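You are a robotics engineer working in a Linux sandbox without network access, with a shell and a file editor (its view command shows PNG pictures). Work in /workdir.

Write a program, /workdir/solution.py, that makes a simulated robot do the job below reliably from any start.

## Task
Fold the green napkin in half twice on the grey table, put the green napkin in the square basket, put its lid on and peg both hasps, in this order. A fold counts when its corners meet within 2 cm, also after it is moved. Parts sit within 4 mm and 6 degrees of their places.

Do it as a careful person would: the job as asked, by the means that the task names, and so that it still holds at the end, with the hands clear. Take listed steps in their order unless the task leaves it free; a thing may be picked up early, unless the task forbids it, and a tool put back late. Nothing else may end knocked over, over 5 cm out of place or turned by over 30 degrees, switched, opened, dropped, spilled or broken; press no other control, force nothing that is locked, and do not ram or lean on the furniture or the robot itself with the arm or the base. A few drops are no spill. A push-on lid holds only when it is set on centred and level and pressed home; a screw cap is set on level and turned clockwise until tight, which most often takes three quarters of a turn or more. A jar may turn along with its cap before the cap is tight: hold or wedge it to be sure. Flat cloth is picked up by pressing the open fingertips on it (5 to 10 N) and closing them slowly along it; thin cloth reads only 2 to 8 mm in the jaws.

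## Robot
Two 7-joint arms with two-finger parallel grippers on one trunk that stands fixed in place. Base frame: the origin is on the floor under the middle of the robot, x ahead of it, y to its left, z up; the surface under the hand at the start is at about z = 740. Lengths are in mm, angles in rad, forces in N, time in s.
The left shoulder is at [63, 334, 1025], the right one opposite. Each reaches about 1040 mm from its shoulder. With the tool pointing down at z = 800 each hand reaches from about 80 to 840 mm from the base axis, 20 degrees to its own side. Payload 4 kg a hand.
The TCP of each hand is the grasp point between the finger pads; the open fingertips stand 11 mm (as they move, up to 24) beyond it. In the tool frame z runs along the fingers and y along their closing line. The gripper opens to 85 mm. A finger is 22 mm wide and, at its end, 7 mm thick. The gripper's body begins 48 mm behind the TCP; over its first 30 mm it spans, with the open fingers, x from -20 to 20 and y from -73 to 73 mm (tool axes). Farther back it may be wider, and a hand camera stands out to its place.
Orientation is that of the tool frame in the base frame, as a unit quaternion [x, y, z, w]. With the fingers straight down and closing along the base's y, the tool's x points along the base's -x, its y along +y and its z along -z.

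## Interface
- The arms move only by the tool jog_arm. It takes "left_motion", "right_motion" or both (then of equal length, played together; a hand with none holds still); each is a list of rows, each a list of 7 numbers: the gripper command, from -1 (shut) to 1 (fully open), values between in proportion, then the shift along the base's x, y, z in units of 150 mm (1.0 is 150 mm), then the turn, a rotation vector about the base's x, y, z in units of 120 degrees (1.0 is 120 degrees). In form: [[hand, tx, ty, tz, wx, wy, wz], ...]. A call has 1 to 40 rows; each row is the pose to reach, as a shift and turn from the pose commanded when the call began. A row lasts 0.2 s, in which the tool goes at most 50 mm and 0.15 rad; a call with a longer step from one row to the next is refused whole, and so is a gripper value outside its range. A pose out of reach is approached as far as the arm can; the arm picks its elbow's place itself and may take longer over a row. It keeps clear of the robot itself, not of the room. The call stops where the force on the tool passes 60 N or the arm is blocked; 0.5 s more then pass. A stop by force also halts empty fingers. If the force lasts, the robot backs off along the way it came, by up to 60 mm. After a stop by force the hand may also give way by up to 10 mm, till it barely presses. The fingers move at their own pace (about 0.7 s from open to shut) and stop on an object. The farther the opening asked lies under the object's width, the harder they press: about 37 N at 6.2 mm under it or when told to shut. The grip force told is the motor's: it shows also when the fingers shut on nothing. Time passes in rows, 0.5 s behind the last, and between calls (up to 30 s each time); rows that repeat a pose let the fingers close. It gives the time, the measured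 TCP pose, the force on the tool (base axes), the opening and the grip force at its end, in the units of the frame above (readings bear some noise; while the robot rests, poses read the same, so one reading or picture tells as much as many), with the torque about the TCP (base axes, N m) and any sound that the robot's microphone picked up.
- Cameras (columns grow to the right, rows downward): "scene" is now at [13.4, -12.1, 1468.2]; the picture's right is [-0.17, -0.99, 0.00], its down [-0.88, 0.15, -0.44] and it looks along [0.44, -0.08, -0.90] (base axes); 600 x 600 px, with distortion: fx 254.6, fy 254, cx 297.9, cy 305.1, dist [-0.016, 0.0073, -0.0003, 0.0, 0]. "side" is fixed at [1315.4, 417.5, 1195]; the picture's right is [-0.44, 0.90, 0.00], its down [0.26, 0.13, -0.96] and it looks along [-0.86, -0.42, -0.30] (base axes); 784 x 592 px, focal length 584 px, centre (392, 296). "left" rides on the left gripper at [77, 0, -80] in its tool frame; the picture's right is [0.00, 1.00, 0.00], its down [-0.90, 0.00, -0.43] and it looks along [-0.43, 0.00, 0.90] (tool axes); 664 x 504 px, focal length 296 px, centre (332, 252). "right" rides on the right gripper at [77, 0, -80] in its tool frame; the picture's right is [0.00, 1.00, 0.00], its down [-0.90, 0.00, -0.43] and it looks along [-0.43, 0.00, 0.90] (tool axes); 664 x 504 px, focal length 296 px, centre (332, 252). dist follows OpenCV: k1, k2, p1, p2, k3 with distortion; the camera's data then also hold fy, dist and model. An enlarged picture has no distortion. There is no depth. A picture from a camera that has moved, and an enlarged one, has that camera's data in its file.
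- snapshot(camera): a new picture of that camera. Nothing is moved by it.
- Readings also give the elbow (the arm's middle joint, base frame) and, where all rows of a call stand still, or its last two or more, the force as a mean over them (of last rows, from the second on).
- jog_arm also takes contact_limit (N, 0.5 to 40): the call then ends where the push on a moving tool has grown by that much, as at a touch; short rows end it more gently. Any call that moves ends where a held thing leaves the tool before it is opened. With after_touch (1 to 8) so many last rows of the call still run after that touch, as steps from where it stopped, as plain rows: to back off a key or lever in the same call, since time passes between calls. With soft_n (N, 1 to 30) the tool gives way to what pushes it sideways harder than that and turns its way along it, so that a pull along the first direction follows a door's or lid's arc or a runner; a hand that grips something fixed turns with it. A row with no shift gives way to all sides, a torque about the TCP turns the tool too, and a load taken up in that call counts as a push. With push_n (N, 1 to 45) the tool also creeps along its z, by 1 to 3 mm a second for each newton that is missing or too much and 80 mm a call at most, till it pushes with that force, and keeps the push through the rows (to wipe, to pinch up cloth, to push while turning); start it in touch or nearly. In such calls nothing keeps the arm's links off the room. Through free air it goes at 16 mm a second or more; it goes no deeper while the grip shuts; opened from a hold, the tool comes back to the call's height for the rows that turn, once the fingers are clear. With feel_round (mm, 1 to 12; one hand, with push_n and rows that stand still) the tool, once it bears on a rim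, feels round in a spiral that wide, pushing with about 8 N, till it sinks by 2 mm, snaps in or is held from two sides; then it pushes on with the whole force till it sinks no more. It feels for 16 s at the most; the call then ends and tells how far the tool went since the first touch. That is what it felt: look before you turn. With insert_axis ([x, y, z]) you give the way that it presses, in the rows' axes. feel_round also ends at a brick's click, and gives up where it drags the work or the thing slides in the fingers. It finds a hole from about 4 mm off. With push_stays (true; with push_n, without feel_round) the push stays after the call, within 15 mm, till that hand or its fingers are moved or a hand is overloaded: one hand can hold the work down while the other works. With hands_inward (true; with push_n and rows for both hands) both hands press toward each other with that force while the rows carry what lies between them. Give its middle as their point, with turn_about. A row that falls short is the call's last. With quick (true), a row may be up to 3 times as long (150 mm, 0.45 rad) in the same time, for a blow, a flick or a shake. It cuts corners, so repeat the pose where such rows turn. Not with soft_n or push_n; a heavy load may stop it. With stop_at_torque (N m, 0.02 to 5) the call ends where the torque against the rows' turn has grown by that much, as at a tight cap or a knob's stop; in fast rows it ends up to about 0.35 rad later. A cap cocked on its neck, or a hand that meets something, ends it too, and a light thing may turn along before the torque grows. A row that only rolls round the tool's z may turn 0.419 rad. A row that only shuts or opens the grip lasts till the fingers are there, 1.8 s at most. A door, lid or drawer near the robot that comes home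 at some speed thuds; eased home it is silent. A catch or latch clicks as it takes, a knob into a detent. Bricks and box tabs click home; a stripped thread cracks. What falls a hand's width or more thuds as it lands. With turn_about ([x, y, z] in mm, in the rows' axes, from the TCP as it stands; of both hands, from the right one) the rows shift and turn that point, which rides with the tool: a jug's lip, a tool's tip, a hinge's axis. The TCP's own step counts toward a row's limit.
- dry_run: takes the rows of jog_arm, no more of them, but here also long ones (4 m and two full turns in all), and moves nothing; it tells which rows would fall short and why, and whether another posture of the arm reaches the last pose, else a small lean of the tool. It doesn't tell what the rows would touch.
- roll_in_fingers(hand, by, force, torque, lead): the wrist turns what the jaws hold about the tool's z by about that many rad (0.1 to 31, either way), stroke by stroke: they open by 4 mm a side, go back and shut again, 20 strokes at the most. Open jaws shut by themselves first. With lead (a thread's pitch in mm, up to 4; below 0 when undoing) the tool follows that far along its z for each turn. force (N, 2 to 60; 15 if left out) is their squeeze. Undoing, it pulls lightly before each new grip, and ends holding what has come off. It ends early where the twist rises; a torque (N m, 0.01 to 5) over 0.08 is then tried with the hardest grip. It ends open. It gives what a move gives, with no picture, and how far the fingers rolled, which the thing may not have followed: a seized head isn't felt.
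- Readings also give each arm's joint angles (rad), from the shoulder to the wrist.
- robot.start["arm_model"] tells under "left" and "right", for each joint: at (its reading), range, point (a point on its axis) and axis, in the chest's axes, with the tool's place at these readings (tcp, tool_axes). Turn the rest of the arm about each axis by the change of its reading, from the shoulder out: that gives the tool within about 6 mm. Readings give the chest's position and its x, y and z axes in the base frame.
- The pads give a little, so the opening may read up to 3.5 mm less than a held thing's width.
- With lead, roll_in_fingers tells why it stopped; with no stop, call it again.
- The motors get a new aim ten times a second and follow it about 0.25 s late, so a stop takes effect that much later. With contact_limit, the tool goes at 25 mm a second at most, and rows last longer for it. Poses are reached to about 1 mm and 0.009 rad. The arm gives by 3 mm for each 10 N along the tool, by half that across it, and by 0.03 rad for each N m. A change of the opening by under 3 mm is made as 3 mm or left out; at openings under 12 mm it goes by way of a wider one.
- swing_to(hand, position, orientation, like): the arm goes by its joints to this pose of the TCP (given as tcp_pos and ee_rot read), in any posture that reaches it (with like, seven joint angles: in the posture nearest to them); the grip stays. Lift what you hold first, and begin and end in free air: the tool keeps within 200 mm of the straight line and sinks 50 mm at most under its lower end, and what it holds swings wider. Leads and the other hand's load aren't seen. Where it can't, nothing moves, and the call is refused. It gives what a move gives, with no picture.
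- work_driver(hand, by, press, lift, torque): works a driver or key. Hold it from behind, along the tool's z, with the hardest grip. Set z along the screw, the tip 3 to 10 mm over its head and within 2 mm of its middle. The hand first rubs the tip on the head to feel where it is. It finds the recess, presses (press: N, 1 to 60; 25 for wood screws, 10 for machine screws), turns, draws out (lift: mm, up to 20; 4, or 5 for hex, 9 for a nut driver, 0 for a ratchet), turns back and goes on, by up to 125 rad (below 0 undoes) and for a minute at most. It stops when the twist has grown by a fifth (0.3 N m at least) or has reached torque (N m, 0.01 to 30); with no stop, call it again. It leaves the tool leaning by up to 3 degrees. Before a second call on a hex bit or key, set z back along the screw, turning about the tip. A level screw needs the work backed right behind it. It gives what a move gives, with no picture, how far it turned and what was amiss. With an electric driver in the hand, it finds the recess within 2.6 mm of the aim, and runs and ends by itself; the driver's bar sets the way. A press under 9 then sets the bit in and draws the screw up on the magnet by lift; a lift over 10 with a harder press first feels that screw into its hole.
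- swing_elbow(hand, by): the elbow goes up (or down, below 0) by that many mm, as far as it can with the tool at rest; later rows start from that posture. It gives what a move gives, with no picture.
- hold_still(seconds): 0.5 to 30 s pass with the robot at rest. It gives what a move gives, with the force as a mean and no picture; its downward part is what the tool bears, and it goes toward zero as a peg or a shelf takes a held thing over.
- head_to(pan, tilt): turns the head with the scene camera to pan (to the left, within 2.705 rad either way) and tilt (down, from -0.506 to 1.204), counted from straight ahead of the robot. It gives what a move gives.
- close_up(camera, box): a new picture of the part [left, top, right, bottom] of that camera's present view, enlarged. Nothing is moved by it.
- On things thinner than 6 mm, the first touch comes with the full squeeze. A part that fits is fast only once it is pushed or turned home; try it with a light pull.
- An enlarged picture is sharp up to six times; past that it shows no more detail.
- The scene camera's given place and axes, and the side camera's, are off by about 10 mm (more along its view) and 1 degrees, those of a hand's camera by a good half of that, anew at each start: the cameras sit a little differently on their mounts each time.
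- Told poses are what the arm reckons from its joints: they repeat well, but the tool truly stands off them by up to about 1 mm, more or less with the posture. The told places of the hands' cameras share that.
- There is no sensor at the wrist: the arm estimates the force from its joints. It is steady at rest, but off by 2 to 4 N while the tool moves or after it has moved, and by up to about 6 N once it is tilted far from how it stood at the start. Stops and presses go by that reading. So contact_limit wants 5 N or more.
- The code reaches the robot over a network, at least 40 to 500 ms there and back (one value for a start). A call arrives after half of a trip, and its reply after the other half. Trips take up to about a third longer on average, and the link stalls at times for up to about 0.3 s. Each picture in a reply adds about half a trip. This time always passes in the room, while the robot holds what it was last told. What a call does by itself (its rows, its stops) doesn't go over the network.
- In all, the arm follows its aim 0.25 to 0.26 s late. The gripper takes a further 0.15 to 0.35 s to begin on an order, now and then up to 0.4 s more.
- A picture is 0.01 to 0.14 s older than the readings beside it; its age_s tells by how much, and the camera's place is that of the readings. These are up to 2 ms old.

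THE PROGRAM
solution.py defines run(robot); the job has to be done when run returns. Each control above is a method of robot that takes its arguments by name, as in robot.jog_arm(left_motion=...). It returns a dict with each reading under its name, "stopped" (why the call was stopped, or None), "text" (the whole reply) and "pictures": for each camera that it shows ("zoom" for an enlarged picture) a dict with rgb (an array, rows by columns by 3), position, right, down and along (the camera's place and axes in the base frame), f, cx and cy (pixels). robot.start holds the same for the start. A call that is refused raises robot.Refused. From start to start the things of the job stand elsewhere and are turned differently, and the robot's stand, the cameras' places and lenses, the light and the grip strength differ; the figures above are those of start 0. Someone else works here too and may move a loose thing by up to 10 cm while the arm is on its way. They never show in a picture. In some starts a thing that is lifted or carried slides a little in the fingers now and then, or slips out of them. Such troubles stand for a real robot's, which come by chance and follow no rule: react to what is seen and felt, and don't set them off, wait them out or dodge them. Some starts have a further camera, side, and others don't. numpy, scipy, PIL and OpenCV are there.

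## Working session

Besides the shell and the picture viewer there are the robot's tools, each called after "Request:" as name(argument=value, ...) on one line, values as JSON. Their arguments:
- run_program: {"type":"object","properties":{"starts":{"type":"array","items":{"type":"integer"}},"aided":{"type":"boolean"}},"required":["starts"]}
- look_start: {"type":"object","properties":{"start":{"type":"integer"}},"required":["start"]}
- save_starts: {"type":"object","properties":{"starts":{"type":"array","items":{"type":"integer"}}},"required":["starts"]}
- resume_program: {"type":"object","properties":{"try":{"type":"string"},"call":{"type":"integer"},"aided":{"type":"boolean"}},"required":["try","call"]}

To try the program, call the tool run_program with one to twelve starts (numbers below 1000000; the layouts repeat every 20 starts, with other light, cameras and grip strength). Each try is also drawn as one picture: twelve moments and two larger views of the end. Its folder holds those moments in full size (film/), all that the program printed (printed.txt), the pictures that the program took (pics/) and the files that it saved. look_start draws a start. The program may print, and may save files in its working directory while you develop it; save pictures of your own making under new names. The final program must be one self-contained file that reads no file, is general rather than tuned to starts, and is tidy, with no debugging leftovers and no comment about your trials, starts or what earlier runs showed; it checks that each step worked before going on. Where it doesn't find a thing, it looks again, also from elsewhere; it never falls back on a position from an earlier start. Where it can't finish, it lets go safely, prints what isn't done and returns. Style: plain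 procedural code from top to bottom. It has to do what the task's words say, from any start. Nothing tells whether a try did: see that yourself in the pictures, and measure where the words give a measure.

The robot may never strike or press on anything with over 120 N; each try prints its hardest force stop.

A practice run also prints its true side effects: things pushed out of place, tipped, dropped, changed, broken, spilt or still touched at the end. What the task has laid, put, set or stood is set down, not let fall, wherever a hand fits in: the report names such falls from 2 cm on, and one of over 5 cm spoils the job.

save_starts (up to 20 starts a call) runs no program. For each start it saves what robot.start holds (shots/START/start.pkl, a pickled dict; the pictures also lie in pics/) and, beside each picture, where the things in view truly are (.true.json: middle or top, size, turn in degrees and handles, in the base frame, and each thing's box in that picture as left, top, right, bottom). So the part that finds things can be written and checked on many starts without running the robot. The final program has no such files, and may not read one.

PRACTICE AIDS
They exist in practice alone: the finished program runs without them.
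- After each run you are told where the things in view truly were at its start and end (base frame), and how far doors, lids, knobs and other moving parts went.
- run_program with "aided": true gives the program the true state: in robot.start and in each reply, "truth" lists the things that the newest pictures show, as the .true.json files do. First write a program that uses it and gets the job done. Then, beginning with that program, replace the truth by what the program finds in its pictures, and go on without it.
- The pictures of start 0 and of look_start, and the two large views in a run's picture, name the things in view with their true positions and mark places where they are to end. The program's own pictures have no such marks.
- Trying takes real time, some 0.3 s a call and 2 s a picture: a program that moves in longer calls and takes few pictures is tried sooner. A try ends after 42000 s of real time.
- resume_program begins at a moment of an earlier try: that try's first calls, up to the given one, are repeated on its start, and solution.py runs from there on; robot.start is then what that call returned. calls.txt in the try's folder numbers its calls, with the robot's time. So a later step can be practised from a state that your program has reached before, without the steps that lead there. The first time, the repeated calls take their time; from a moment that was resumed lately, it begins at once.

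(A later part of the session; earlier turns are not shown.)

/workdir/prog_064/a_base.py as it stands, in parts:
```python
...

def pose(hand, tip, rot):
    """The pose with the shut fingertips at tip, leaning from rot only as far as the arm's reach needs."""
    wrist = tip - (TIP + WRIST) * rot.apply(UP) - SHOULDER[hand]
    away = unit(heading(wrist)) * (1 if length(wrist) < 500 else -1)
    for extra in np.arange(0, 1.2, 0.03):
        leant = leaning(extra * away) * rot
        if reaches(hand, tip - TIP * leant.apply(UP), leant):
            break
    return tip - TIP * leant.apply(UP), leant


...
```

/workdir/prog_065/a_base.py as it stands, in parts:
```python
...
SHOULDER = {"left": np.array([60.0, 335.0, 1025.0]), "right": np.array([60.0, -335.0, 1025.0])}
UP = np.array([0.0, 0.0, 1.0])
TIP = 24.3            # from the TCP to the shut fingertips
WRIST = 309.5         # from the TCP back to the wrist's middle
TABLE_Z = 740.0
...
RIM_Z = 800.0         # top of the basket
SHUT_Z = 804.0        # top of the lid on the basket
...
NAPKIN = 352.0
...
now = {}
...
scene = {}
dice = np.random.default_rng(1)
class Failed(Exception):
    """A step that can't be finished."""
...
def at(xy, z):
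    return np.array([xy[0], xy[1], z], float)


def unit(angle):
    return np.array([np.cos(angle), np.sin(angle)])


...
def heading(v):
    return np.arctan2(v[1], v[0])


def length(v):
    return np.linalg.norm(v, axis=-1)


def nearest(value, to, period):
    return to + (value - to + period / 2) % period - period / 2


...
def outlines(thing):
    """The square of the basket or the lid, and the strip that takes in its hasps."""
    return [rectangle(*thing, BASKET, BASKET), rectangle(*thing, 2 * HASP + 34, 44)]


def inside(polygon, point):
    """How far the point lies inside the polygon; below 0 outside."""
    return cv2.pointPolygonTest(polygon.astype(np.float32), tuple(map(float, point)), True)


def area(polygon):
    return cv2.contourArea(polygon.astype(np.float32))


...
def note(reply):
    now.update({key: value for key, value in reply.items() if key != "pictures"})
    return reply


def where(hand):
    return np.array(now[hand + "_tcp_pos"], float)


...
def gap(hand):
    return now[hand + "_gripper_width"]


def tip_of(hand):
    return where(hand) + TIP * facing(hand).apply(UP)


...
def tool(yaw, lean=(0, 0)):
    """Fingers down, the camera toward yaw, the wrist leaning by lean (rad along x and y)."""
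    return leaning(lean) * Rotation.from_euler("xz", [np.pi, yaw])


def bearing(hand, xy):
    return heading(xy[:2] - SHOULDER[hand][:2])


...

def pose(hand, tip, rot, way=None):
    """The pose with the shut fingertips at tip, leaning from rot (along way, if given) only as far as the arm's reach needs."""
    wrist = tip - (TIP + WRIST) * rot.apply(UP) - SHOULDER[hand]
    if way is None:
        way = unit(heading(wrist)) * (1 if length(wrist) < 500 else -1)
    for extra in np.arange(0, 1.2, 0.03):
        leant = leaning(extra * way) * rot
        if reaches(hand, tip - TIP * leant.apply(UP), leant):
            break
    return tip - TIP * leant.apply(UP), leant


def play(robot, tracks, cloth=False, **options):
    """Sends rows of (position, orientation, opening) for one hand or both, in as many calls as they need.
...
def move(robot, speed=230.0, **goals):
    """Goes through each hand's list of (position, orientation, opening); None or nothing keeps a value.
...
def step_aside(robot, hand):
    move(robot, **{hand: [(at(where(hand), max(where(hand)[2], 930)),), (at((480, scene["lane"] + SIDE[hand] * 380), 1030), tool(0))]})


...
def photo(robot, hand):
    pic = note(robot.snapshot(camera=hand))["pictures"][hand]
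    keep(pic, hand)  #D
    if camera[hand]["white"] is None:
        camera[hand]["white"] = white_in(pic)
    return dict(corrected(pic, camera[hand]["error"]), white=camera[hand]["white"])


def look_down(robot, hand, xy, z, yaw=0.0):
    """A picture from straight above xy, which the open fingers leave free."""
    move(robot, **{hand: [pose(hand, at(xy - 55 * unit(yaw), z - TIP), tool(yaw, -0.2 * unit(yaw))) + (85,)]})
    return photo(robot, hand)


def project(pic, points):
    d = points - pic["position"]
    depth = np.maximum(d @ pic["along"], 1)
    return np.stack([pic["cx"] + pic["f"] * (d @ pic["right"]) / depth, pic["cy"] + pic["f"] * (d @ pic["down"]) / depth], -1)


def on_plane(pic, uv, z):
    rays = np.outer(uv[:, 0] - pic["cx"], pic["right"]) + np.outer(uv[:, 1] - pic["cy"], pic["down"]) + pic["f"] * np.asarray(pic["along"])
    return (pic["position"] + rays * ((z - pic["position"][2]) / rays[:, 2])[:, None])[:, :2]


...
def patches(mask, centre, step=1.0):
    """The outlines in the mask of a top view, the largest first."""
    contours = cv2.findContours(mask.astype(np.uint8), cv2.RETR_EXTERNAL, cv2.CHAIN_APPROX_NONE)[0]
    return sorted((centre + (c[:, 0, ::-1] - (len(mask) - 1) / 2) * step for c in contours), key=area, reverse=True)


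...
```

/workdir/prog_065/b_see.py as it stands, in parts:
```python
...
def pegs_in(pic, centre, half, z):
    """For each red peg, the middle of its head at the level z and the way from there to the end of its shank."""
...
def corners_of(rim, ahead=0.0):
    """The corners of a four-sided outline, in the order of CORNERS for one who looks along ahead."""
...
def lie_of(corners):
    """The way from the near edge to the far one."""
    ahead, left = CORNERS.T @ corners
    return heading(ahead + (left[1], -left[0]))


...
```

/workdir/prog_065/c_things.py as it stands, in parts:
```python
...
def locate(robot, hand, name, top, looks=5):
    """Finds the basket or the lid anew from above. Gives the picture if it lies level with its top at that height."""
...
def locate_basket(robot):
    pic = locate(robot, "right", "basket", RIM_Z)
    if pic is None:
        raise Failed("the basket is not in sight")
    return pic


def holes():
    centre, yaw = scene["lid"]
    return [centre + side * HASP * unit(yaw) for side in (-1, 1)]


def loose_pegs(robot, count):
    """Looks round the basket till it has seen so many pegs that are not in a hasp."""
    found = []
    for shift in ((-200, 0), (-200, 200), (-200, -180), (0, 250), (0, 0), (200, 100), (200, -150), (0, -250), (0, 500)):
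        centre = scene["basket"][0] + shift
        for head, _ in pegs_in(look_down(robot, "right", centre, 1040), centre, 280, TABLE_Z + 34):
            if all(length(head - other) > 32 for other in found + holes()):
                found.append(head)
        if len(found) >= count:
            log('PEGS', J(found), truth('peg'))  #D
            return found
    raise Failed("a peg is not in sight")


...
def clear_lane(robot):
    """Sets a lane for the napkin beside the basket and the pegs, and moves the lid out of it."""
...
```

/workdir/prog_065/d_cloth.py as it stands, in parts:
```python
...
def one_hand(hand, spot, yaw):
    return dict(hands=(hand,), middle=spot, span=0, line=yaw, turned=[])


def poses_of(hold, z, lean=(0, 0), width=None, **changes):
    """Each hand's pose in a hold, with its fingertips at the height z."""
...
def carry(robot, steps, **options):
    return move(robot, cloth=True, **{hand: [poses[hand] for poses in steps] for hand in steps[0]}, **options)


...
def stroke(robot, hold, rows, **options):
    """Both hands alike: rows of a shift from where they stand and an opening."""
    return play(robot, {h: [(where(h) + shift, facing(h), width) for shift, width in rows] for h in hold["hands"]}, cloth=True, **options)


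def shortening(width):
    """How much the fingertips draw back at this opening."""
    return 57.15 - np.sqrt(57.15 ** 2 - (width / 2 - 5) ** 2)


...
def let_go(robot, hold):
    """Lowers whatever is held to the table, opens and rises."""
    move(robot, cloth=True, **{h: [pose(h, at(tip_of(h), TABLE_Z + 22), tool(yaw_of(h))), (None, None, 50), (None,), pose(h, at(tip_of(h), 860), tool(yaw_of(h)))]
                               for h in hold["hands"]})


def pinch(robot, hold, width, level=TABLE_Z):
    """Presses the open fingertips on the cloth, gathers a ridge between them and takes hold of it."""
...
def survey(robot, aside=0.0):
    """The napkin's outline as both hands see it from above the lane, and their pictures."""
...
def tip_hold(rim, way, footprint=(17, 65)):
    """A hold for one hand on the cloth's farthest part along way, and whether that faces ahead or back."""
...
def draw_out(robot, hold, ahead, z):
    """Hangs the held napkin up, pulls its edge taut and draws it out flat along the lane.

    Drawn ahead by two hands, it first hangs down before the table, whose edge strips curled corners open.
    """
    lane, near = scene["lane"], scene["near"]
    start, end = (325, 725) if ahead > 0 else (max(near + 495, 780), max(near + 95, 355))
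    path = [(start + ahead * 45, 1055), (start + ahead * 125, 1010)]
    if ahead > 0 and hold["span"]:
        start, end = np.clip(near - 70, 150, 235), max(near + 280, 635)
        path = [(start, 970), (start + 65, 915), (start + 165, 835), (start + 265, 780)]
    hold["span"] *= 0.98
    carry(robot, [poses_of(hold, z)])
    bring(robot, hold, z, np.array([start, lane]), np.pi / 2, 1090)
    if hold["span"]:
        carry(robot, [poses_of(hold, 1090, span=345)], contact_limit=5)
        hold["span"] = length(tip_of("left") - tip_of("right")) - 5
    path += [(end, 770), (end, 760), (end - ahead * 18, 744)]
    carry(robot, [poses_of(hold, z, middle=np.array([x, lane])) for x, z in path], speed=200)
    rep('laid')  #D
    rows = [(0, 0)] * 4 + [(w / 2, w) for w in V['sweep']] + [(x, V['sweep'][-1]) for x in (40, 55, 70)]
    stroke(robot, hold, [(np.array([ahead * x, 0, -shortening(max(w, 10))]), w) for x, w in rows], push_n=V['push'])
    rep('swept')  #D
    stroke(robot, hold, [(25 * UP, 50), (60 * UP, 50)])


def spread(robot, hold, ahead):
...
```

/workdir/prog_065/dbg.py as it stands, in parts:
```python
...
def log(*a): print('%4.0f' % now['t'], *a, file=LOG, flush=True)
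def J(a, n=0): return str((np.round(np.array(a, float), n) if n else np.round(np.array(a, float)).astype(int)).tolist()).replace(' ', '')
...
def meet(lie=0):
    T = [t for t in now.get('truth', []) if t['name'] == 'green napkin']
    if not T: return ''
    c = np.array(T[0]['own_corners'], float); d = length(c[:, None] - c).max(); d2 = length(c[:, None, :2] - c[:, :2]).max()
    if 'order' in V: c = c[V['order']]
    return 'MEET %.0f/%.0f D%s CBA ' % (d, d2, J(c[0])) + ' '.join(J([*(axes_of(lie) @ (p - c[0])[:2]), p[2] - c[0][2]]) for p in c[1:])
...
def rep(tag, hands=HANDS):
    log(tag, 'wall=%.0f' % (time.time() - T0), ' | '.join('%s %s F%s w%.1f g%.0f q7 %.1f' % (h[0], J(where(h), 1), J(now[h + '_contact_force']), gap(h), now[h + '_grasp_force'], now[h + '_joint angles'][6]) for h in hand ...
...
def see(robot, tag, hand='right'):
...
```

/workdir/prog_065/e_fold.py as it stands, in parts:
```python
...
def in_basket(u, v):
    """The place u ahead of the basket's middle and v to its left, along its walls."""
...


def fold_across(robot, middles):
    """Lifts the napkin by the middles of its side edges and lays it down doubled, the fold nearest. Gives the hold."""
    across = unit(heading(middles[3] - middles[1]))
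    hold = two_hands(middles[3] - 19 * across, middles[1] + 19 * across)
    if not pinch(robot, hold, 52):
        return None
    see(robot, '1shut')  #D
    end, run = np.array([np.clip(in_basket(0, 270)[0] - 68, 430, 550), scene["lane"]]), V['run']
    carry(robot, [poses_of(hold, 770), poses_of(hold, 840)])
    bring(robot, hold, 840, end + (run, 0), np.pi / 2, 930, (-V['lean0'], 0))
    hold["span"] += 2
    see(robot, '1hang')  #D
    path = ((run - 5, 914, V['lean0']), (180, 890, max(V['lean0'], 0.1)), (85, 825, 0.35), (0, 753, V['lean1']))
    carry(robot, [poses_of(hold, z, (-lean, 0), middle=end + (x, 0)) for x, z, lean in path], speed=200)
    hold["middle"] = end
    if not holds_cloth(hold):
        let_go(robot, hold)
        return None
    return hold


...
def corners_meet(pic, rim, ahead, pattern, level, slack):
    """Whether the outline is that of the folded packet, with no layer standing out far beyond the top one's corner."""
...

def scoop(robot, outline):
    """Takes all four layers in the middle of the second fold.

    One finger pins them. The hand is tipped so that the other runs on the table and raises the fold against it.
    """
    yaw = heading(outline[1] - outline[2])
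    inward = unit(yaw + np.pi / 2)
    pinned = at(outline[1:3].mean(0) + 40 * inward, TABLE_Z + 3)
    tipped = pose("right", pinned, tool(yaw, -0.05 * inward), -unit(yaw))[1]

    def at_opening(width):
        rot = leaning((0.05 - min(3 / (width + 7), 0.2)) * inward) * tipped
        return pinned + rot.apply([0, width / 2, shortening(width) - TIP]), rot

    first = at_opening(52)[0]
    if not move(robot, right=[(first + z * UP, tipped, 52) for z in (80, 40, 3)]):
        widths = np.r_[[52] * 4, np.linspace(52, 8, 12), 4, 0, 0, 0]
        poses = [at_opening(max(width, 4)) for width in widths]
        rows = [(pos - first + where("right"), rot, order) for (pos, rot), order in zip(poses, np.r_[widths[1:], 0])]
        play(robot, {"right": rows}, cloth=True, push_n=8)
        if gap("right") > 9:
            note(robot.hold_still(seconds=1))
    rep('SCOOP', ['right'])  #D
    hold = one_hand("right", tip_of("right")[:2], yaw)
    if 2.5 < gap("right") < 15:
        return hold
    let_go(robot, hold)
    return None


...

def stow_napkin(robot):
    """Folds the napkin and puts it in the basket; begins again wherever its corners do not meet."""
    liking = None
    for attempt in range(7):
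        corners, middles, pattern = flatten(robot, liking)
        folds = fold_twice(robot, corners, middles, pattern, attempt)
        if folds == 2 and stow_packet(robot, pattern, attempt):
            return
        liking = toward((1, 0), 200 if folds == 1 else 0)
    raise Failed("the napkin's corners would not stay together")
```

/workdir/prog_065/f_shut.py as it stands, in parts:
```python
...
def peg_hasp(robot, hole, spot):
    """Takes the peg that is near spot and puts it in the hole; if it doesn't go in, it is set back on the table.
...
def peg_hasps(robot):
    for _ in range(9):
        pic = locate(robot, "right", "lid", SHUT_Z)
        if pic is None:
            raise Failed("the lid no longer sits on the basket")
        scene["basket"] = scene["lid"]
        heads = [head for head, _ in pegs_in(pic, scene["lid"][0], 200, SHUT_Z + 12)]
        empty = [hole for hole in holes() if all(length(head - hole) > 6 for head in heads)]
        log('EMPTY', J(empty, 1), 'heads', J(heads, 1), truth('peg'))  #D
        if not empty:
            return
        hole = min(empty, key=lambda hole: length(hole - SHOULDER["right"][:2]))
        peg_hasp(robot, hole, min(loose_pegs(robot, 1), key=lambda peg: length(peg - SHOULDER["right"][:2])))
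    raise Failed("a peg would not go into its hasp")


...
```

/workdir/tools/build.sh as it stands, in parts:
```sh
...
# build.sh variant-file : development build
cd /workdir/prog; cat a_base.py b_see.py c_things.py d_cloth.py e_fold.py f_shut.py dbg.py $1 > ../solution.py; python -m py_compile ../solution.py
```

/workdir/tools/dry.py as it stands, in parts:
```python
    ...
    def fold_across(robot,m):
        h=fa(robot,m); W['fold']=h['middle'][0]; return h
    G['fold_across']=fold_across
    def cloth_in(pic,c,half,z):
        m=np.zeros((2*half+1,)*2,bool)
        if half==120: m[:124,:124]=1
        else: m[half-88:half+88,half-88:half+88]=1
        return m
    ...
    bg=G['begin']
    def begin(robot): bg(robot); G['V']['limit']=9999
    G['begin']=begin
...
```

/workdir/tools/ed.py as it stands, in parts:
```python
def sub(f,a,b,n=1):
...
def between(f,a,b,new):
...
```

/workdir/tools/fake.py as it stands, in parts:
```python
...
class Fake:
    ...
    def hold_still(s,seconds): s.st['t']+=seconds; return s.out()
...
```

```bash
cd /workdir; cat > /tmp/e1.py <<'E'
exec(open('/workdir/tools/ed.py').read())
between('e_fold.py','def scoop(robot, outline):','def stow_napkin(robot):','''def slide(robot, hand, outline, goal, ahead, level):
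    """Presses lightly on the packet's middle, and so slides it to goal and turns its far edge toward ahead."""
    centre, turn = outline.mean(0), nearest(ahead - lie_of(outline), 0, 2 * np.pi)
    hold = one_hand(hand, centre, (bearing(hand, centre) + bearing(hand, goal) - turn) / 2)
    top = level + 10 - shortening(85)
    if not carry(robot, [poses_of(hold, top + z, width=85) for z in (90, 30, 0)]):
        shares = np.linspace(0, 1, int(max(abs(turn) / 0.1, length(goal - centre) / 15)) + 2)
        poses = [poses_of(hold, top, middle=centre + s * (goal - centre), line=hold["line"] + s * turn)[hand] for s in np.r_[0, 0, 0, shares, 1]]
        play(robot, {hand: [(pos - poses[0][0] + where(hand), rot, 85) for pos, rot, _ in poses]}, cloth=True, push_n=6)
    rep('SLID', [hand])  #D
    stroke(robot, hold, [(z * UP, 85) for z in (20, 45, 90)])


def scoop(robot, rim, outline):
    """Takes all four layers at the packet's closed corner: one finger pins them while the other raises the corner against it."""
    inward = unit(heading(outline[0] - outline[2]))
    pinned = outline[2] + (((rim - outline[2]) @ inward).min() + 45) * inward
    hold = one_hand("right", pinned, heading(inward) - np.pi / 2)

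    def at_opening(width):
        return poses_of(hold, TABLE_Z - shortening(width), middle=pinned - width / 2 * inward)["right"][:2]

    first, rot = at_opening(57)
    if not move(robot, right=[(first + z * UP, rot, 57) for z in (80, 40, 4)]):
        widths = np.r_[[57] * 4, np.linspace(57, 8, 13), 4, 0, 0, 0]
        rows = [(at_opening(max(width, 4))[0] - first + where("right"), rot, order) for width, order in zip(widths, np.r_[widths[1:], 0])]
        play(robot, {"right": rows}, cloth=True, push_n=8)
        if gap("right") > 9:
            note(robot.hold_still(seconds=1))
    rep('SCOOP', ['right'])  #D
    hold["middle"] = tip_of("right")[:2]
    if 1.8 < gap("right") < 15:
        return hold
    let_go(robot, hold)
    return None


def haul(robot, hold):
    """Draws the packet corner first over the middle of the basket's left wall, and lays that corner down by the right wall."""
    trail = 110
    first, last = unit(hold["line"] - np.pi / 2), in_basket(0, 0) - in_basket(0, 1)
    start, gate = hold["middle"] - trail * first, in_basket(0, 235 + trail)
    knots = np.array([start, start + first * length(gate - start) / 4, gate - last * length(gate - start) / 4, gate])
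    steps, tail = [poses_of(hold, 765)], start
    for s in np.linspace(0, 1, 21)[1:] if not V['slide'] else []:
        tail = np.array([(1 - s) ** 3, 3 * s * (1 - s) ** 2, 3 * s * s * (1 - s), s ** 3]) @ knots
        way = heading(np.array([(1 - s) ** 2, 2 * s * (1 - s), s * s]) @ np.diff(knots, axis=0))
        steps.append(poses_of(hold, 765 + 10 * s ** 4, middle=tail + trail * unit(way), line=way + np.pi / 2))
    see(robot, 'Tshut')  #D
    for v, z, lean in ((190, 812, 0), (140, 822, 0), (80, 822, 0), (20, 815, 0), (-35, 805, 0), (-70, 790, 0.15), (-86, 768, 0.3)):
        way = unit(heading(in_basket(0, v) - tail))
        tail = in_basket(0, v) - trail * way
        steps.append(poses_of(hold, z, -lean * way, middle=in_basket(0, v), line=heading(way) + np.pi / 2))
    if not carry(robot, steps[:-1], speed=150):
        carry(robot, steps[-1:], contact_limit=8)
    rep('HAULED', ['right'])  #D
    stroke(robot, hold, [(at(way * w / 2, 0), w) for w in (14, 20, 20, 20)] + [(at(way * 10, z), 20) for z in (25, 50, 80, 120)])


def look_into_basket(robot):
    """A picture from above, and the outline of the cloth that lies in the basket or over its wall (else None)."""
    pic = locate(robot, "right", "basket", RIM_Z, 2) or photo(robot, "right")
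    centre = scene["basket"][0]
    rims = patches(cloth_in(pic, centre, 200, TABLE_Z + 10), centre)
    return pic, rims[0] if rims and area(rims[0]) > 0.05 * NAPKIN ** 2 and inside(rims[0], centre) > -75 else None


def lies_well(robot, pattern, slack):
    """Turns the packet square in the basket and tells if it then lies inside with its corners together."""
    for turn in (np.pi / 4, 0, 0):
        pic, rim = look_into_basket(robot)
        if rim is None:
            return False
        ahead = heading(in_basket(1, 0) - in_basket(0, 0))
        outline = corners_of(rim, ahead + turn)
        room = min(inside(outlines(scene["basket"])[0], point) for point in rim[::5])
        log('INSIDE room %.0f lie %.2f' % (room, lie_of(outline) - ahead), J(outline.mean(0) - in_basket(0, 0)), meet(lie_of(outline)))  #D
        if not turn and room > 12:
            break
        if length(outline.mean(0) - in_basket(0, 0)) > 45:
            return False
        slide(robot, "right", outline, in_basket(0, 0), ahead, TABLE_Z + 5)
    else:
        return False
    return corners_meet(pic, rim, ahead, pattern, TABLE_Z + 5, slack) and not V.pop('force', 0)


def fetch_out(robot):
    """Takes the napkin, if it is in the basket, by its top layer and draws it out on the table."""
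    step_aside(robot, "left")
    for inset in (38, 53, 68, 30):
        rim = look_into_basket(robot)[1]
        if rim is None:
            return
        spots = [in_basket(u, v) for u in range(-45, 46, 9) for v in range(-45, 46, 9)]
        spot = max(spots, key=lambda spot: min(inside(rim, spot), inset) + 0.1 * spot.sum())
        hold = one_hand("right", spot, nearest(scene["basket"][1], 0, np.pi / 2))
        if pinch(robot, hold, 50, TABLE_Z + 7):
            hold["middle"] = spot + (-40, 60)
            carry(robot, [poses_of(hold, 900, middle=spot), poses_of(hold, 1120)])
            draw_out(robot, hold, -1, 1120)
            return
    raise Failed("the napkin lies badly in the basket and could not be taken out")


def stow_packet(robot, pattern, slack):
    """Puts the packet in the basket and tells if it lies there with its corners together. If not, it is pulled open on the table."""
    ahead = 0.0
    for tries_left in range(5, -1, -1):
        locate_basket(robot)
        rim, views = survey(robot, 85)
        outline = corners_of(rim, ahead)
        if not (tries_left and inside(outlines(scene["basket"])[0], outline[2]) < -80 and corners_meet(views["left"], rim, ahead, pattern, TABLE_Z, slack + 8)):
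            break
        diamond = heading(in_basket(1, 1) - in_basket(0, 0))
        if V['slide'] and (abs(lie_of(outline) - diamond) > 0.25 or length(outline.mean(0) - in_basket(0, 370)) > 30):
            step_aside(robot, "right")
            slide(robot, "left", outline, in_basket(0, 370), diamond + 0.07, TABLE_Z)
            ahead = diamond
            continue
        move(robot, left=[pose("left", at((540, scene["lane"] + 300), 1000), tool(0, (0, 0.5)))])
        hold = scoop(robot, rim, outline)
        if not hold:
            continue
        haul(robot, hold)
        if lies_well(robot, pattern, slack):
            return True
        if now['t'] > V['limit'] - 200: return True  #D
        fetch_out(robot)
        clear_lane(robot)
        return False
    plan = tip_hold(rim, unit(ahead + np.pi / 4), (45, 85))
    if plan:
        spread(robot, *plan)
    return False


''')
sub('e_fold.py',"np.clip(in_basket(0, 270)[0] - 68, 430, 550)","np.clip(in_basket(0, 345)[0] - 45, 430, 540)")
sub('a_base.py','''def pose(hand, tip, rot, way=None):
    """The pose with the shut fingertips at tip, leaning from rot (along way, if given) only as far as the arm's reach needs."""
    wrist = tip - (TIP + WRIST) * rot.apply(UP) - SHOULDER[hand]
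    if way is None:
        way = unit(heading(wrist)) * (1 if length(wrist) < 500 else -1)
''','''def pose(hand, tip, rot):
    """The pose with the shut fingertips at tip, leaning from rot only as far as the arm's reach needs."""
    wrist = tip - (TIP + WRIST) * rot.apply(UP) - SHOULDER[hand]
    way = unit(heading(wrist)) * (1 if length(wrist) < 500 else -1)
''')
sub('c_things.py','''        for head, _ in pegs_in(look_down(robot, "right", centre, 1040), centre, 280, TABLE_Z + 34):
            if all(length(head - other) > 32 for other in found + holes()):
''','''        pic = look_down(robot, "right", centre, 1040)
        pegged = on_plane(pic, project(pic, np.array([at(hole, SHUT_Z + 12) for hole in holes()])), TABLE_Z + 34)
        for head, _ in pegs_in(pic, centre, 280, TABLE_Z + 34):
            if all(length(head - other) > 32 for other in found) and length(pegged - head).min() > 12:
''')
sub('f_shut.py','''    for _ in range(9):
        pic = locate(robot, "right", "lid", SHUT_Z)''','''    for tries_left in range(10, -1, -1):
        pic = locate(robot, "right", "lid", SHUT_Z)''')
sub('f_shut.py','''        hole = min(empty, key=lambda hole: length(hole - SHOULDER["right"][:2]))
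        peg_hasp(robot, hole, min(loose_pegs(robot, 1), key=lambda peg: length(peg - SHOULDER["right"][:2])))
    raise Failed("a peg would not go into its hasp")
''','''        if not tries_left:
            raise Failed("a peg would not go into its hasp")
        hole = min(empty, key=lambda hole: length(hole - SHOULDER["right"][:2]))
        peg_hasp(robot, hole, min(loose_pegs(robot, 1), key=lambda peg: length(peg - SHOULDER["right"][:2])))
''')
sub('d_cloth.py','''    path += [(end, 770), (end, 760), (end - ahead * 18, 744)]
''','''    k = dice.integers(2); log('LAY', k)  #D
    path += [(end - ahead * back, z) for back, z in V['lay'][k]]
''')
E
python /tmp/e1.py
cat > prog/v_b.py <<'E'

STARTS = [4, 24, 1, 9, 49, 11, 10, 17, 0, 15, 8, 12]
def variant(k):
    i = STARTS.index(k) if k in STARTS else 0
    return dict(limit=330, run=290, lean0=0.0, lean1=0.45, tilt=0.25, over=-0.08, yoff=3, push=9, sweep=(14, 23, 32, 41, 50), slide=i % 2, nolid=1,
                lay=(((0, 770), (0, 760), (18, 744)), ((0, 772), (10, 758), (30, 746), (34, 743))))
E
tools/build.sh v_b.py; sed -i 's/if aside: return sq(np.array(\[W\[.fold.\]+70,lane+88\]),0,178),v/if aside: return sq(*W["pk"],178),v/' tools/dry.py
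python - <<'E'
s=open('/workdir/tools/dry.py').read()
s=s.replace("W['fold']=h['middle'][0]; return h","W['pk']=(np.array([h['middle'][0]+70,G['scene']['lane']+88]),0); return h")
s=s.replace("    def cloth_in(pic,c,half,z):","""    sl=G['slide']
    def slide(robot,hand,outline,goal,ahead,level): sl(robot,hand,outline,goal,ahead,level); W['pk']=(goal,ahead)
    G['slide']=slide
    hl=G['haul']
    def haul(robot,hold): hl(robot,hold); W['pk']=(G['scene']['basket'][0],G['nearest'](G['scene']['basket'][1],0,np.pi/2)+np.pi/4)
    G['haul']=haul
    def cloth_in(pic,c,half,z):""")
s=s.replace("else: m[half-88:half+88,half-88:half+88]=1","else: m=G['paint'](m.shape,[G['rectangle'](half,W['pk'][1],176,176)])")
s=s.replace("G['V']['limit']=9999","G['V'].update(limit=9999,nolid=0,**eval(os.environ.get('V','{}')))")
open('/workdir/tools/dry.py','w').write(s)
E
V="dict(slide=0)" python tools/dry.py; V="dict(slide=1)" python tools/dry.py
```

```text
0 t=388 done 3 lane 23 []
1 t=386 done 3 lane 74 []
2 t=390 done 3 lane 9 []
3 t=386 done 3 lane 69 []
4 t=390 done 3 lane 95 []
5 t=386 done 3 lane -28 []
6 t=386 done 3 lane 31 []
7 t=392 done 3 lane 3 []
8 t=390 done 3 lane 25 []
9 t=376 done 3 lane 52 []
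10 t=388 done 3 lane 29 []
11 t=391 done 3 lane 116 []
12 t=381 done 3 lane 149 []
13 t=389 done 3 lane 60 []
14 t=390 done 3 lane 76 []
15 t=391 done 3 lane 110 []
16 t=389 done 3 lane 135 []
17 t=397 done 3 lane 98 [('right', 50.4, [150.0, -37.0, 1114.0], 500, np.float64(-2.85)), ('right', 54.1, [150.0, -76.0, 1114.0], 479, np.float64(-2.81)), ('right', 55.0, [150.0, -75.0, 1084.0], 455, np.float64(-2.81)), ('right', 134.1, [150.0, -63.0, 1114.0], 486, np.float64(-2.82)), ('right', 137.8, [150.0, -76.0, 1114.0], 479, np.float64(-2.81)), ('right', 138.7, [150.0, -75.0, 1084.0], 455, np.float64(-2.81)), ('right', 158.2, [150.0, -63.0, 1114.0], 486, np.float64(-2.82)), ('right', 161.9, [150.0, -76.0, 1114.0], 479, np.float64(-2.81)), ('right', 162.8, [150.0, -75.0, 1084.0], 455, np.float64(-2.81)), ('right', 240.1, [150.0, -63.0, 1114.0], 486, np.float64(-2.82)), ('right', 243.8, [150.0, -76.0, 1114.0], 479, np.float64(-2.81)), ('right', 244.7, [150.0, -75.0, 1084.0], 455, np.float64(-2.81))]
18 t=388 done 3 lane 77 []
19 t=381 done 3 lane -98 []
0 t=404 done 3 lane 23 []
1 t=402 done 3 lane 74 []
2 t=406 done 3 lane 9 []
3 t=402 done 3 lane 69 []
4 t=404 done 3 lane 95 []
5 t=401 done 3 lane -28 []
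6 t=402 done 3 lane 31 []
7 t=407 done 3 lane 3 []
8 t=404 done 3 lane 25 []
9 t=391 done 3 lane 52 []
10 t=405 done 3 lane 29 []
11 t=408 done 3 lane 116 []
12 t=393 done 3 lane 149 []
13 t=403 done 3 lane 60 []
14 t=407 done 3 lane 76 []
15 t=405 done 3 lane 110 []
16 t=404 done 3 lane 135 []
17 t=412 done 3 lane 98 [('right', 50.4, [150.0, -37.0, 1114.0], 500, np.float64(-2.85)), ('right', 54.1, [150.0, -76.0, 1114.0], 479, np.float64(-2.81)), ('right', 55.0, [150.0, -75.0, 1084.0], 455, np.float64(-2.81)), ('right', 134.1, [150.0, -63.0, 1114.0], 486, np.float64(-2.82)), ('right', 137.8, [150.0, -76.0, 1114.0], 479, np.float64(-2.81)), ('right', 138.7, [150.0, -75.0, 1084.0], 455, np.float64(-2.81)), ('right', 158.2, [150.0, -63.0, 1114.0], 486, np.float64(-2.82)), ('right', 161.9, [150.0, -76.0, 1114.0], 479, np.float64(-2.81)), ('right', 162.8, [150.0, -75.0, 1084.0], 455, np.float64(-2.81)), ('right', 240.1, [150.0, -63.0, 1114.0], 486, np.float64(-2.82)), ('right', 243.8, [150.0, -76.0, 1114.0], 479, np.float64(-2.81)), ('right', 244.7, [150.0, -75.0, 1084.0], 455, np.float64(-2.81))]
18 t=403 done 3 lane 77 []
19 t=396 done 3 lane -98 []
```

Request:
run_program(starts=[4,24,1,9,49,11,10,17,0,15,8,12], aided=true)

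```text
start 4: the program ran to its end; ended at 234 s after 116 calls; force stops 0; side effects: none; picture: runs/070_start4/film.png
truly, at the start (base frame, mm): green napkin middle [530.0, -9.0, 758.0], its own corners [[501.0, 0.0, 741.0], [434.0, -81.0, 741.0], [612.0, -126.0, 741.0], [640.0, 124.0, 741.0]], 37% lying open; grey table top [635.0, -90.0, 740.0], turned -90.0 degrees; square basket top [572.0, -274.0, 745.0], turned -7.0 degrees; plaited basket middle [572.0, -274.0, 770.0], turned -7.0 degrees; plaited lid middle [464.0, 422.0, 759.0], turned -149.0 degrees; basket peg middle [333.0, -222.0, 760.0], turned -105.0 degrees; basket peg middle [326.0, -348.0, 760.0], turned -72.0 degrees; folded blue t-shirt middle [481.0, -555.0, 771.0], turned -89.0 degrees; folded blue t-shirt middle [480.0, -563.0, 750.0], turned -91.0 degrees
truly, at the end (base frame, mm): green napkin middle [574.0, -277.0, 748.0], its own corners [[660.0, -200.0, 751.0], [659.0, -198.0, 748.0], [662.0, -196.0, 746.0], [677.0, -207.0, 753.0]], 26% lying open; grey table top [635.0, -90.0, 740.0], turned -90.0 degrees; square basket top [572.0, -277.0, 745.0], turned -6.0 degrees; plaited basket middle [572.0, -277.0, 770.0], turned -6.0 degrees; plaited lid middle [463.0, 427.0, 759.0], turned -90.0 degrees; basket peg middle [333.0, -222.0, 760.0], turned -105.0 degrees; basket peg middle [326.0, -348.0, 760.0], turned -72.0 degrees; folded blue t-shirt middle [481.0, -555.0, 771.0], turned -89.0 degrees; folded blue t-shirt middle [480.0, -563.0, 750.0], turned -91.0 degrees

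start 24: the program ran to its end; ended at 348 s after 139 calls; force stops 0; side effects: none; picture: runs/070_start24/film.png
truly, at the start (base frame, mm): green napkin middle [530.0, -9.0, 758.0], its own corners [[501.0, 0.0, 741.0], [434.0, -81.0, 741.0], [612.0, -126.0, 741.0], [640.0, 124.0, 741.0]], 37% lying open; grey table top [635.0, -90.0, 740.0], turned -90.0 degrees; square basket top [572.0, -274.0, 745.0], turned -7.0 degrees; plaited basket middle [572.0, -274.0, 770.0], turned -7.0 degrees; plaited lid middle [464.0, 422.0, 759.0], turned -149.0 degrees; basket peg middle [333.0, -222.0, 760.0], turned -105.0 degrees; basket peg middle [326.0, -348.0, 760.0], turned -72.0 degrees; folded blue t-shirt middle [481.0, -555.0, 771.0], turned -89.0 degrees; folded blue t-shirt middle [480.0, -563.0, 750.0], turned -91.0 degrees
truly, at the end (base frame, mm): green napkin middle [575.0, -274.0, 747.0], its own corners [[672.0, -203.0, 747.0], [681.0, -205.0, 746.0], [661.0, -195.0, 751.0], [659.0, -195.0, 749.0]], 27% lying open; grey table top [635.0, -90.0, 740.0], turned -90.0 degrees; square basket top [572.0, -275.0, 745.0], turned -6.0 degrees; plaited basket middle [572.0, -275.0, 770.0], turned -6.0 degrees; plaited lid middle [462.0, 428.0, 759.0], turned -90.0 degrees; basket peg middle [333.0, -222.0, 760.0], turned -105.0 degrees; basket peg middle [326.0, -348.0, 760.0], turned -72.0 degrees; folded blue t-shirt middle [481.0, -555.0, 771.0], turned -89.0 degrees; folded blue t-shirt middle [480.0, -563.0, 750.0], turned -91.0 degrees

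start 1: the program ran to its end; ended at 349 s after 156 calls; force stops 0; side effects: none; picture: runs/070_start1/film.png
truly, at the start (base frame, mm): green napkin middle [577.0, 64.0, 759.0], its own corners [[541.0, 78.0, 741.0], [473.0, -6.0, 773.0], [640.0, -43.0, 741.0], [623.0, 178.0, 741.0]], 30% lying open; grey table top [635.0, -90.0, 740.0], turned -90.0 degrees; square basket top [571.0, -274.0, 745.0], turned -82.0 degrees; plaited basket middle [571.0, -274.0, 770.0], turned -82.0 degrees; plaited lid middle [495.0, 358.0, 759.0], turned 107.0 degrees; basket peg middle [336.0, -244.0, 760.0], turned -100.0 degrees; basket peg middle [335.0, -392.0, 760.0], turned -70.0 degrees; folded blue t-shirt middle [481.0, -555.0, 771.0], turned -89.0 degrees; folded blue t-shirt middle [480.0, -563.0, 750.0], turned -91.0 degrees
truly, at the end (base frame, mm): green napkin middle [487.0, -290.0, 748.0], its own corners [[534.0, -179.0, 747.0], [538.0, -180.0, 747.0], [538.0, -181.0, 746.0], [544.0, -193.0, 747.0]], 25% lying open; grey table top [635.0, -90.0, 740.0], turned -90.0 degrees; square basket top [488.0, -290.0, 745.0], turned -82.0 degrees; plaited basket middle [488.0, -290.0, 770.0], turned -82.0 degrees; plaited lid middle [501.0, 407.0, 759.0], turned 90.0 degrees; basket peg middle [336.0, -244.0, 760.0], turned -100.0 degrees; basket peg middle [335.0, -392.0, 760.0], turned -70.0 degrees; folded blue t-shirt middle [481.0, -555.0, 771.0], turned -89.0 degrees; folded blue t-shirt middle [480.0, -563.0, 750.0], turned -91.0 degrees

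start 9: the program ran to its end; ended at 292 s after 134 calls; force stops 0; side effects: none; picture: runs/070_start9/film.png
truly, at the start (base frame, mm): green napkin middle [568.0, 9.0, 759.0], its own corners [[525.0, 31.0, 741.0], [459.0, -59.0, 749.0], [600.0, -146.0, 741.0], [663.0, 107.0, 741.0]], 34% lying open; grey table top [635.0, -90.0, 740.0], turned -90.0 degrees; square basket top [577.0, -287.0, 745.0], turned -87.0 degrees; plaited basket middle [577.0, -287.0, 770.0], turned -87.0 degrees; plaited lid middle [487.0, 410.0, 759.0], turned -106.0 degrees; basket peg middle [343.0, -225.0, 760.0], turned -59.0 degrees; basket peg middle [358.0, -392.0, 760.0], turned -69.0 degrees; folded blue t-shirt middle [481.0, -555.0, 771.0], turned -89.0 degrees; folded blue t-shirt middle [480.0, -563.0, 750.0], turned -91.0 degrees
truly, at the end (base frame, mm): green napkin middle [579.0, -288.0, 748.0], its own corners [[649.0, -195.0, 751.0], [646.0, -190.0, 748.0], [648.0, -194.0, 747.0], [677.0, -214.0, 756.0]], 27% lying open; grey table top [635.0, -90.0, 740.0], turned -90.0 degrees; square basket top [577.0, -289.0, 745.0], turned -87.0 degrees; plaited basket middle [577.0, -289.0, 770.0], turned -87.0 degrees; plaited lid middle [487.0, 410.0, 759.0], turned -106.0 degrees; basket peg middle [343.0, -225.0, 760.0], turned -59.0 degrees; basket peg middle [358.0, -392.0, 760.0], turned -69.0 degrees; folded blue t-shirt middle [481.0, -555.0, 771.0], turned -89.0 degrees; folded blue t-shirt middle [480.0, -563.0, 750.0], turned -91.0 degrees

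start 49: the program ran to its end; ended at 219 s after 93 calls; force stops 0; side effects: none; picture: runs/070_start49/film.png
truly, at the start (base frame, mm): green napkin middle [568.0, 9.0, 759.0], its own corners [[525.0, 31.0, 741.0], [459.0, -59.0, 749.0], [600.0, -146.0, 741.0], [663.0, 107.0, 741.0]], 34% lying open; grey table top [635.0, -90.0, 740.0], turned -90.0 degrees; square basket top [577.0, -287.0, 745.0], turned -87.0 degrees; plaited basket middle [577.0, -287.0, 770.0], turned -87.0 degrees; plaited lid middle [487.0, 410.0, 759.0], turned -106.0 degrees; basket peg middle [343.0, -225.0, 760.0], turned -59.0 degrees; basket peg middle [358.0, -392.0, 760.0], turned -69.0 degrees; folded blue t-shirt middle [481.0, -555.0, 771.0], turned -89.0 degrees; folded blue t-shirt middle [480.0, -563.0, 750.0], turned -91.0 degrees
truly, at the end (base frame, mm): green napkin middle [580.0, -285.0, 747.0], its own corners [[654.0, -199.0, 753.0], [654.0, -194.0, 753.0], [661.0, -196.0, 752.0], [662.0, -200.0, 750.0]], 26% lying open; grey table top [635.0, -90.0, 740.0], turned -90.0 degrees; square basket top [577.0, -289.0, 745.0], turned -87.0 degrees; plaited basket middle [577.0, -289.0, 770.0], turned -87.0 degrees; plaited lid middle [487.0, 410.0, 759.0], turned -106.0 degrees; basket peg middle [343.0, -225.0, 760.0], turned -59.0 degrees; basket peg middle [358.0, -392.0, 760.0], turned -69.0 degrees; folded blue t-shirt middle [481.0, -555.0, 771.0], turned -89.0 degrees; folded blue t-shirt middle [480.0, -563.0, 750.0], turned -91.0 degrees

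start 11: the program ran to its end; ended at 414 s after 195 calls; force stops 0; side effects: none; picture: runs/070_start11/film.png
truly, at the start (base frame, mm): green napkin middle [510.0, 70.0, 760.0], its own corners [[474.0, 86.0, 741.0], [401.0, 12.0, 741.0], [566.0, -30.0, 746.0], [576.0, 137.0, 741.0]], 26% lying open; grey table top [585.0, -90.0, 740.0], turned -90.0 degrees; square basket top [527.0, -251.0, 745.0], turned 111.0 degrees; plaited basket middle [527.0, -251.0, 770.0], turned 111.0 degrees; plaited lid middle [437.0, 362.0, 759.0], turned 10.0 degrees; basket peg middle [292.0, -243.0, 760.0], turned -120.0 degrees; basket peg middle [286.0, -364.0, 760.0], turned -77.0 degrees; folded blue t-shirt middle [431.0, -555.0, 771.0], turned -89.0 degrees; folded blue t-shirt middle [430.0, -563.0, 750.0], turned -91.0 degrees
truly, at the end (base frame, mm): green napkin middle [531.0, -250.0, 747.0], its own corners [[574.0, -143.0, 754.0], [571.0, -139.0, 750.0], [581.0, -139.0, 750.0], [585.0, -141.0, 746.0]], 27% lying open; grey table top [585.0, -90.0, 740.0], turned -90.0 degrees; square basket top [528.0, -254.0, 745.0], turned 111.0 degrees; plaited basket middle [528.0, -254.0, 770.0], turned 111.0 degrees; plaited lid middle [435.0, 450.0, 759.0], turned 90.0 degrees; basket peg middle [292.0, -243.0, 760.0], turned -120.0 degrees; basket peg middle [286.0, -364.0, 760.0], turned -77.0 degrees; folded blue t-shirt middle [431.0, -555.0, 771.0], turned -89.0 degrees; folded blue t-shirt middle [430.0, -563.0, 750.0], turned -91.0 degrees

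start 10: the program ran to its end; ended at 312 s after 149 calls; force stops 0; side effects: none; picture: runs/070_start10/film.png
truly, at the start (base frame, mm): green napkin middle [570.0, 10.0, 757.0], its own corners [[535.0, 23.0, 741.0], [485.0, -81.0, 741.0], [668.0, -80.0, 741.0], [624.0, 110.0, 741.0]], 32% lying open; grey table top [635.0, -140.0, 740.0], turned -90.0 degrees; square basket top [564.0, -326.0, 745.0], turned -78.0 degrees; plaited basket middle [564.0, -326.0, 770.0], turned -78.0 degrees; plaited lid middle [449.0, 349.0, 759.0], turned 176.0 degrees; basket peg middle [340.0, -286.0, 760.0], turned -101.0 degrees; basket peg middle [325.0, -434.0, 760.0], turned -101.0 degrees; folded blue t-shirt middle [481.0, -605.0, 771.0], turned -89.0 degrees; folded blue t-shirt middle [480.0, -613.0, 750.0], turned -91.0 degrees
truly, at the end (base frame, mm): green napkin middle [570.0, -330.0, 748.0], its own corners [[627.0, -242.0, 756.0], [615.0, -224.0, 753.0], [627.0, -224.0, 750.0], [637.0, -222.0, 750.0]], 28% lying open; grey table top [635.0, -140.0, 740.0], turned -90.0 degrees; square basket top [564.0, -328.0, 745.0], turned -78.0 degrees; plaited basket middle [564.0, -328.0, 770.0], turned -78.0 degrees; plaited lid middle [455.0, 359.0, 759.0], turned 88.0 degrees; basket peg middle [340.0, -286.0, 760.0], turned -101.0 degrees; basket peg middle [325.0, -434.0, 760.0], turned -101.0 degrees; folded blue t-shirt middle [481.0, -605.0, 771.0], turned -89.0 degrees; folded blue t-shirt middle [480.0, -613.0, 750.0], turned -91.0 degrees

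start 17: the program ran to its end; ended at 334 s after 155 calls; force stops 0; side effects: none; picture: runs/070_start17/film.png
truly, at the start (base frame, mm): green napkin middle [473.0, 129.0, 761.0], its own corners [[438.0, 147.0, 741.0], [388.0, 34.0, 776.0], [543.0, -24.0, 741.0], [532.0, 216.0, 741.0]], 29% lying open; grey table top [535.0, -40.0, 740.0], turned -90.0 degrees; square basket top [477.0, -249.0, 745.0], turned -97.0 degrees; plaited basket middle [477.0, -249.0, 770.0], turned -97.0 degrees; plaited lid middle [398.0, 428.0, 759.0], turned 154.0 degrees; basket peg middle [222.0, -201.0, 760.0], turned -100.0 degrees; basket peg middle [221.0, -326.0, 760.0], turned -103.0 degrees; folded blue t-shirt middle [381.0, -505.0, 771.0], turned -89.0 degrees; folded blue t-shirt middle [380.0, -513.0, 750.0], turned -91.0 degrees; small yellow t-shirt middle [743.0, -531.0, 772.0], its own corners (two of the hem, then the upper outer ends) [[664.0, -536.0, 741.0], [736.0, -527.0, 741.0], [792.0, -629.0, 741.0], [688.0, -454.0, 741.0]], the middle of its top edge [827.0, -553.0, 745.0], 20% lying open
truly, at the end (base frame, mm): green napkin middle [481.0, -251.0, 747.0], its own corners [[569.0, -175.0, 756.0], [566.0, -171.0, 755.0], [576.0, -177.0, 749.0], [579.0, -179.0, 749.0]], 26% lying open; grey table top [535.0, -40.0, 740.0], turned -90.0 degrees; square basket top [477.0, -253.0, 745.0], turned -97.0 degrees; plaited basket middle [477.0, -253.0, 770.0], turned -97.0 degrees; plaited lid middle [421.0, 428.0, 759.0], turned 90.0 degrees; basket peg middle [222.0, -201.0, 760.0], turned -100.0 degrees; basket peg middle [221.0, -326.0, 760.0], turned -103.0 degrees; folded blue t-shirt middle [381.0, -505.0, 771.0], turned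 -89.0 degrees; folded blue t-shirt middle [380.0, -513.0, 750.0], turned -91.0 degrees

start 0: the program ran to its end; ended at 222 s after 116 calls; force stops 0; side effects: none; picture: runs/070_start0/film.png
truly, at the start (base frame, mm): green napkin middle [549.0, -29.0, 759.0], its own corners [[519.0, -17.0, 741.0], [460.0, -105.0, 741.0], [591.0, -159.0, 741.0], [664.0, 84.0, 741.0]], 33% lying open; grey table top [635.0, -140.0, 740.0], turned -90.0 degrees; square basket top [550.0, -334.0, 745.0], turned -77.0 degrees; plaited basket middle [550.0, -334.0, 770.0], turned -77.0 degrees; plaited lid middle [472.0, 316.0, 759.0], turned -21.0 degrees; basket peg middle [317.0, -258.0, 760.0], turned -106.0 degrees; basket peg middle [328.0, -425.0, 760.0], turned -88.0 degrees; folded blue t-shirt middle [481.0, -605.0, 771.0], turned -89.0 degrees; folded blue t-shirt middle [480.0, -613.0, 750.0], turned -91.0 degrees
truly, at the end (base frame, mm): green napkin middle [551.0, -337.0, 748.0], its own corners [[607.0, -236.0, 750.0], [599.0, -233.0, 747.0], [615.0, -236.0, 748.0], [628.0, -238.0, 751.0]], 27% lying open; grey table top [635.0, -140.0, 740.0], turned -90.0 degrees; square basket top [550.0, -338.0, 745.0], turned -77.0 degrees; plaited basket middle [550.0, -338.0, 770.0], turned -77.0 degrees; plaited lid middle [475.0, 354.0, 759.0], turned -90.0 degrees; basket peg middle [317.0, -258.0, 760.0], turned -106.0 degrees; basket peg middle [328.0, -425.0, 760.0], turned -88.0 degrees; folded blue t-shirt middle [481.0, -605.0, 771.0], turned -89.0 degrees; folded blue t-shirt middle [480.0, -613.0, 750.0], turned -91.0 degrees

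start 15: the program ran to its end; ended at 342 s after 161 calls; force stops 0; side effects: none; picture: runs/070_start15/film.png
truly, at the start (base frame, mm): green napkin middle [423.0, -6.0, 760.0], its own corners [[390.0, 26.0, 741.0], [313.0, -36.0, 741.0], [475.0, -99.0, 741.0], [523.0, 46.0, 741.0]], 31% lying open; grey table top [585.0, -90.0, 740.0], turned -90.0 degrees; square basket top [472.0, -259.0, 745.0], turned -10.0 degrees; plaited basket middle [472.0, -259.0, 770.0], turned -10.0 degrees; plaited lid middle [429.0, 356.0, 759.0], turned -162.0 degrees; basket peg middle [274.0, -224.0, 760.0], turned -123.0 degrees; basket peg middle [296.0, -369.0, 760.0], turned -88.0 degrees; folded blue t-shirt middle [431.0, -555.0, 771.0], turned -89.0 degrees; folded blue t-shirt middle [430.0, -563.0, 750.0], turned -91.0 degrees
truly, at the end (base frame, mm): green napkin middle [476.0, -262.0, 747.0], its own corners [[564.0, -190.0, 753.0], [562.0, -187.0, 747.0], [580.0, -194.0, 752.0], [583.0, -196.0, 753.0]], 27% lying open; grey table top [585.0, -90.0, 740.0], turned -90.0 degrees; square basket top [472.0, -262.0, 745.0], turned -9.0 degrees; plaited basket middle [472.0, -262.0, 770.0], turned -9.0 degrees; plaited lid middle [428.0, 444.0, 759.0], turned -90.0 degrees; basket peg middle [274.0, -224.0, 760.0], turned -123.0 degrees; basket peg middle [296.0, -369.0, 760.0], turned -88.0 degrees; folded blue t-shirt middle [431.0, -555.0, 771.0], turned -89.0 degrees; folded blue t-shirt middle [430.0, -563.0, 750.0], turned -91.0 degrees

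start 8: the program ran to its end; ended at 257 s after 117 calls; force stops 0; side effects: none; picture: runs/070_start8/film.png
truly, at the start (base frame, mm): green napkin middle [423.0, 21.0, 760.0], its own corners [[402.0, 35.0, 741.0], [327.0, -40.0, 741.0], [480.0, -101.0, 741.0], [542.0, 140.0, 741.0]], 34% lying open; grey table top [585.0, -140.0, 740.0], turned -90.0 degrees; square basket top [498.0, -323.0, 745.0], turned -98.0 degrees; plaited basket middle [498.0, -323.0, 770.0], turned -98.0 degrees; plaited lid middle [414.0, 309.0, 759.0], turned 168.0 degrees; basket peg middle [292.0, -280.0, 760.0], turned -106.0 degrees; basket peg middle [281.0, -406.0, 760.0], turned -83.0 degrees; folded blue t-shirt middle [431.0, -605.0, 771.0], turned -89.0 degrees; folded blue t-shirt middle [430.0, -613.0, 750.0], turned -91.0 degrees
truly, at the end (base frame, mm): green napkin middle [502.0, -323.0, 747.0], its own corners [[600.0, -251.0, 748.0], [604.0, -255.0, 746.0], [593.0, -253.0, 751.0], [591.0, -247.0, 748.0]], 27% lying open; grey table top [585.0, -140.0, 740.0], turned -90.0 degrees; square basket top [497.0, -325.0, 745.0], turned -98.0 degrees; plaited basket middle [497.0, -325.0, 770.0], turned -98.0 degrees; plaited lid middle [420.0, 360.0, 759.0], turned 89.0 degrees; basket peg middle [292.0, -280.0, 760.0], turned -106.0 degrees; basket peg middle [281.0, -406.0, 760.0], turned -83.0 degrees; folded blue t-shirt middle [431.0, -605.0, 771.0], turned -89.0 degrees; folded blue t-shirt middle [430.0, -613.0, 750.0], turned -91.0 degrees

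start 12: the program ran to its end; ended at 340 s after 142 calls; force stops 0; side effects: none; picture: runs/070_start12/film.png
truly, at the start (base frame, mm): green napkin middle [551.0, 123.0, 760.0], its own corners [[523.0, 160.0, 741.0], [444.0, 95.0, 741.0], [570.0, -26.0, 741.0], [627.0, 196.0, 741.0]], 31% lying open; grey table top [685.0, -40.0, 740.0], turned -90.0 degrees; square basket top [615.0, -208.0, 745.0], turned -103.0 degrees; plaited basket middle [615.0, -208.0, 770.0], turned -103.0 degrees; plaited lid middle [530.0, 414.0, 759.0], turned 172.0 degrees; basket peg middle [407.0, -184.0, 760.0], turned -91.0 degrees; basket peg middle [406.0, -340.0, 760.0], turned -95.0 degrees; folded blue t-shirt middle [531.0, -505.0, 771.0], turned -89.0 degrees; folded blue t-shirt middle [530.0, -513.0, 750.0], turned -91.0 degrees
truly, at the end (base frame, mm): green napkin middle [557.0, 159.0, 741.0], its own corners [[388.0, -22.0, 743.0], [701.0, -16.0, 741.0], [694.0, 334.0, 741.0], [380.0, 332.0, 745.0]], 93% lying open; grey table top [685.0, -40.0, 740.0], turned -90.0 degrees; square basket top [615.0, -208.0, 745.0], turned -103.0 degrees; plaited basket middle [615.0, -208.0, 770.0], turned -103.0 degrees; plaited lid middle [519.0, 480.0, 759.0], turned 90.0 degrees; basket peg middle [407.0, -184.0, 760.0], turned -91.0 degrees; basket peg middle [406.0, -340.0, 760.0], turned -95.0 degrees
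Stopped: time. Not done: folding the napkin and putting it in the basket.
```

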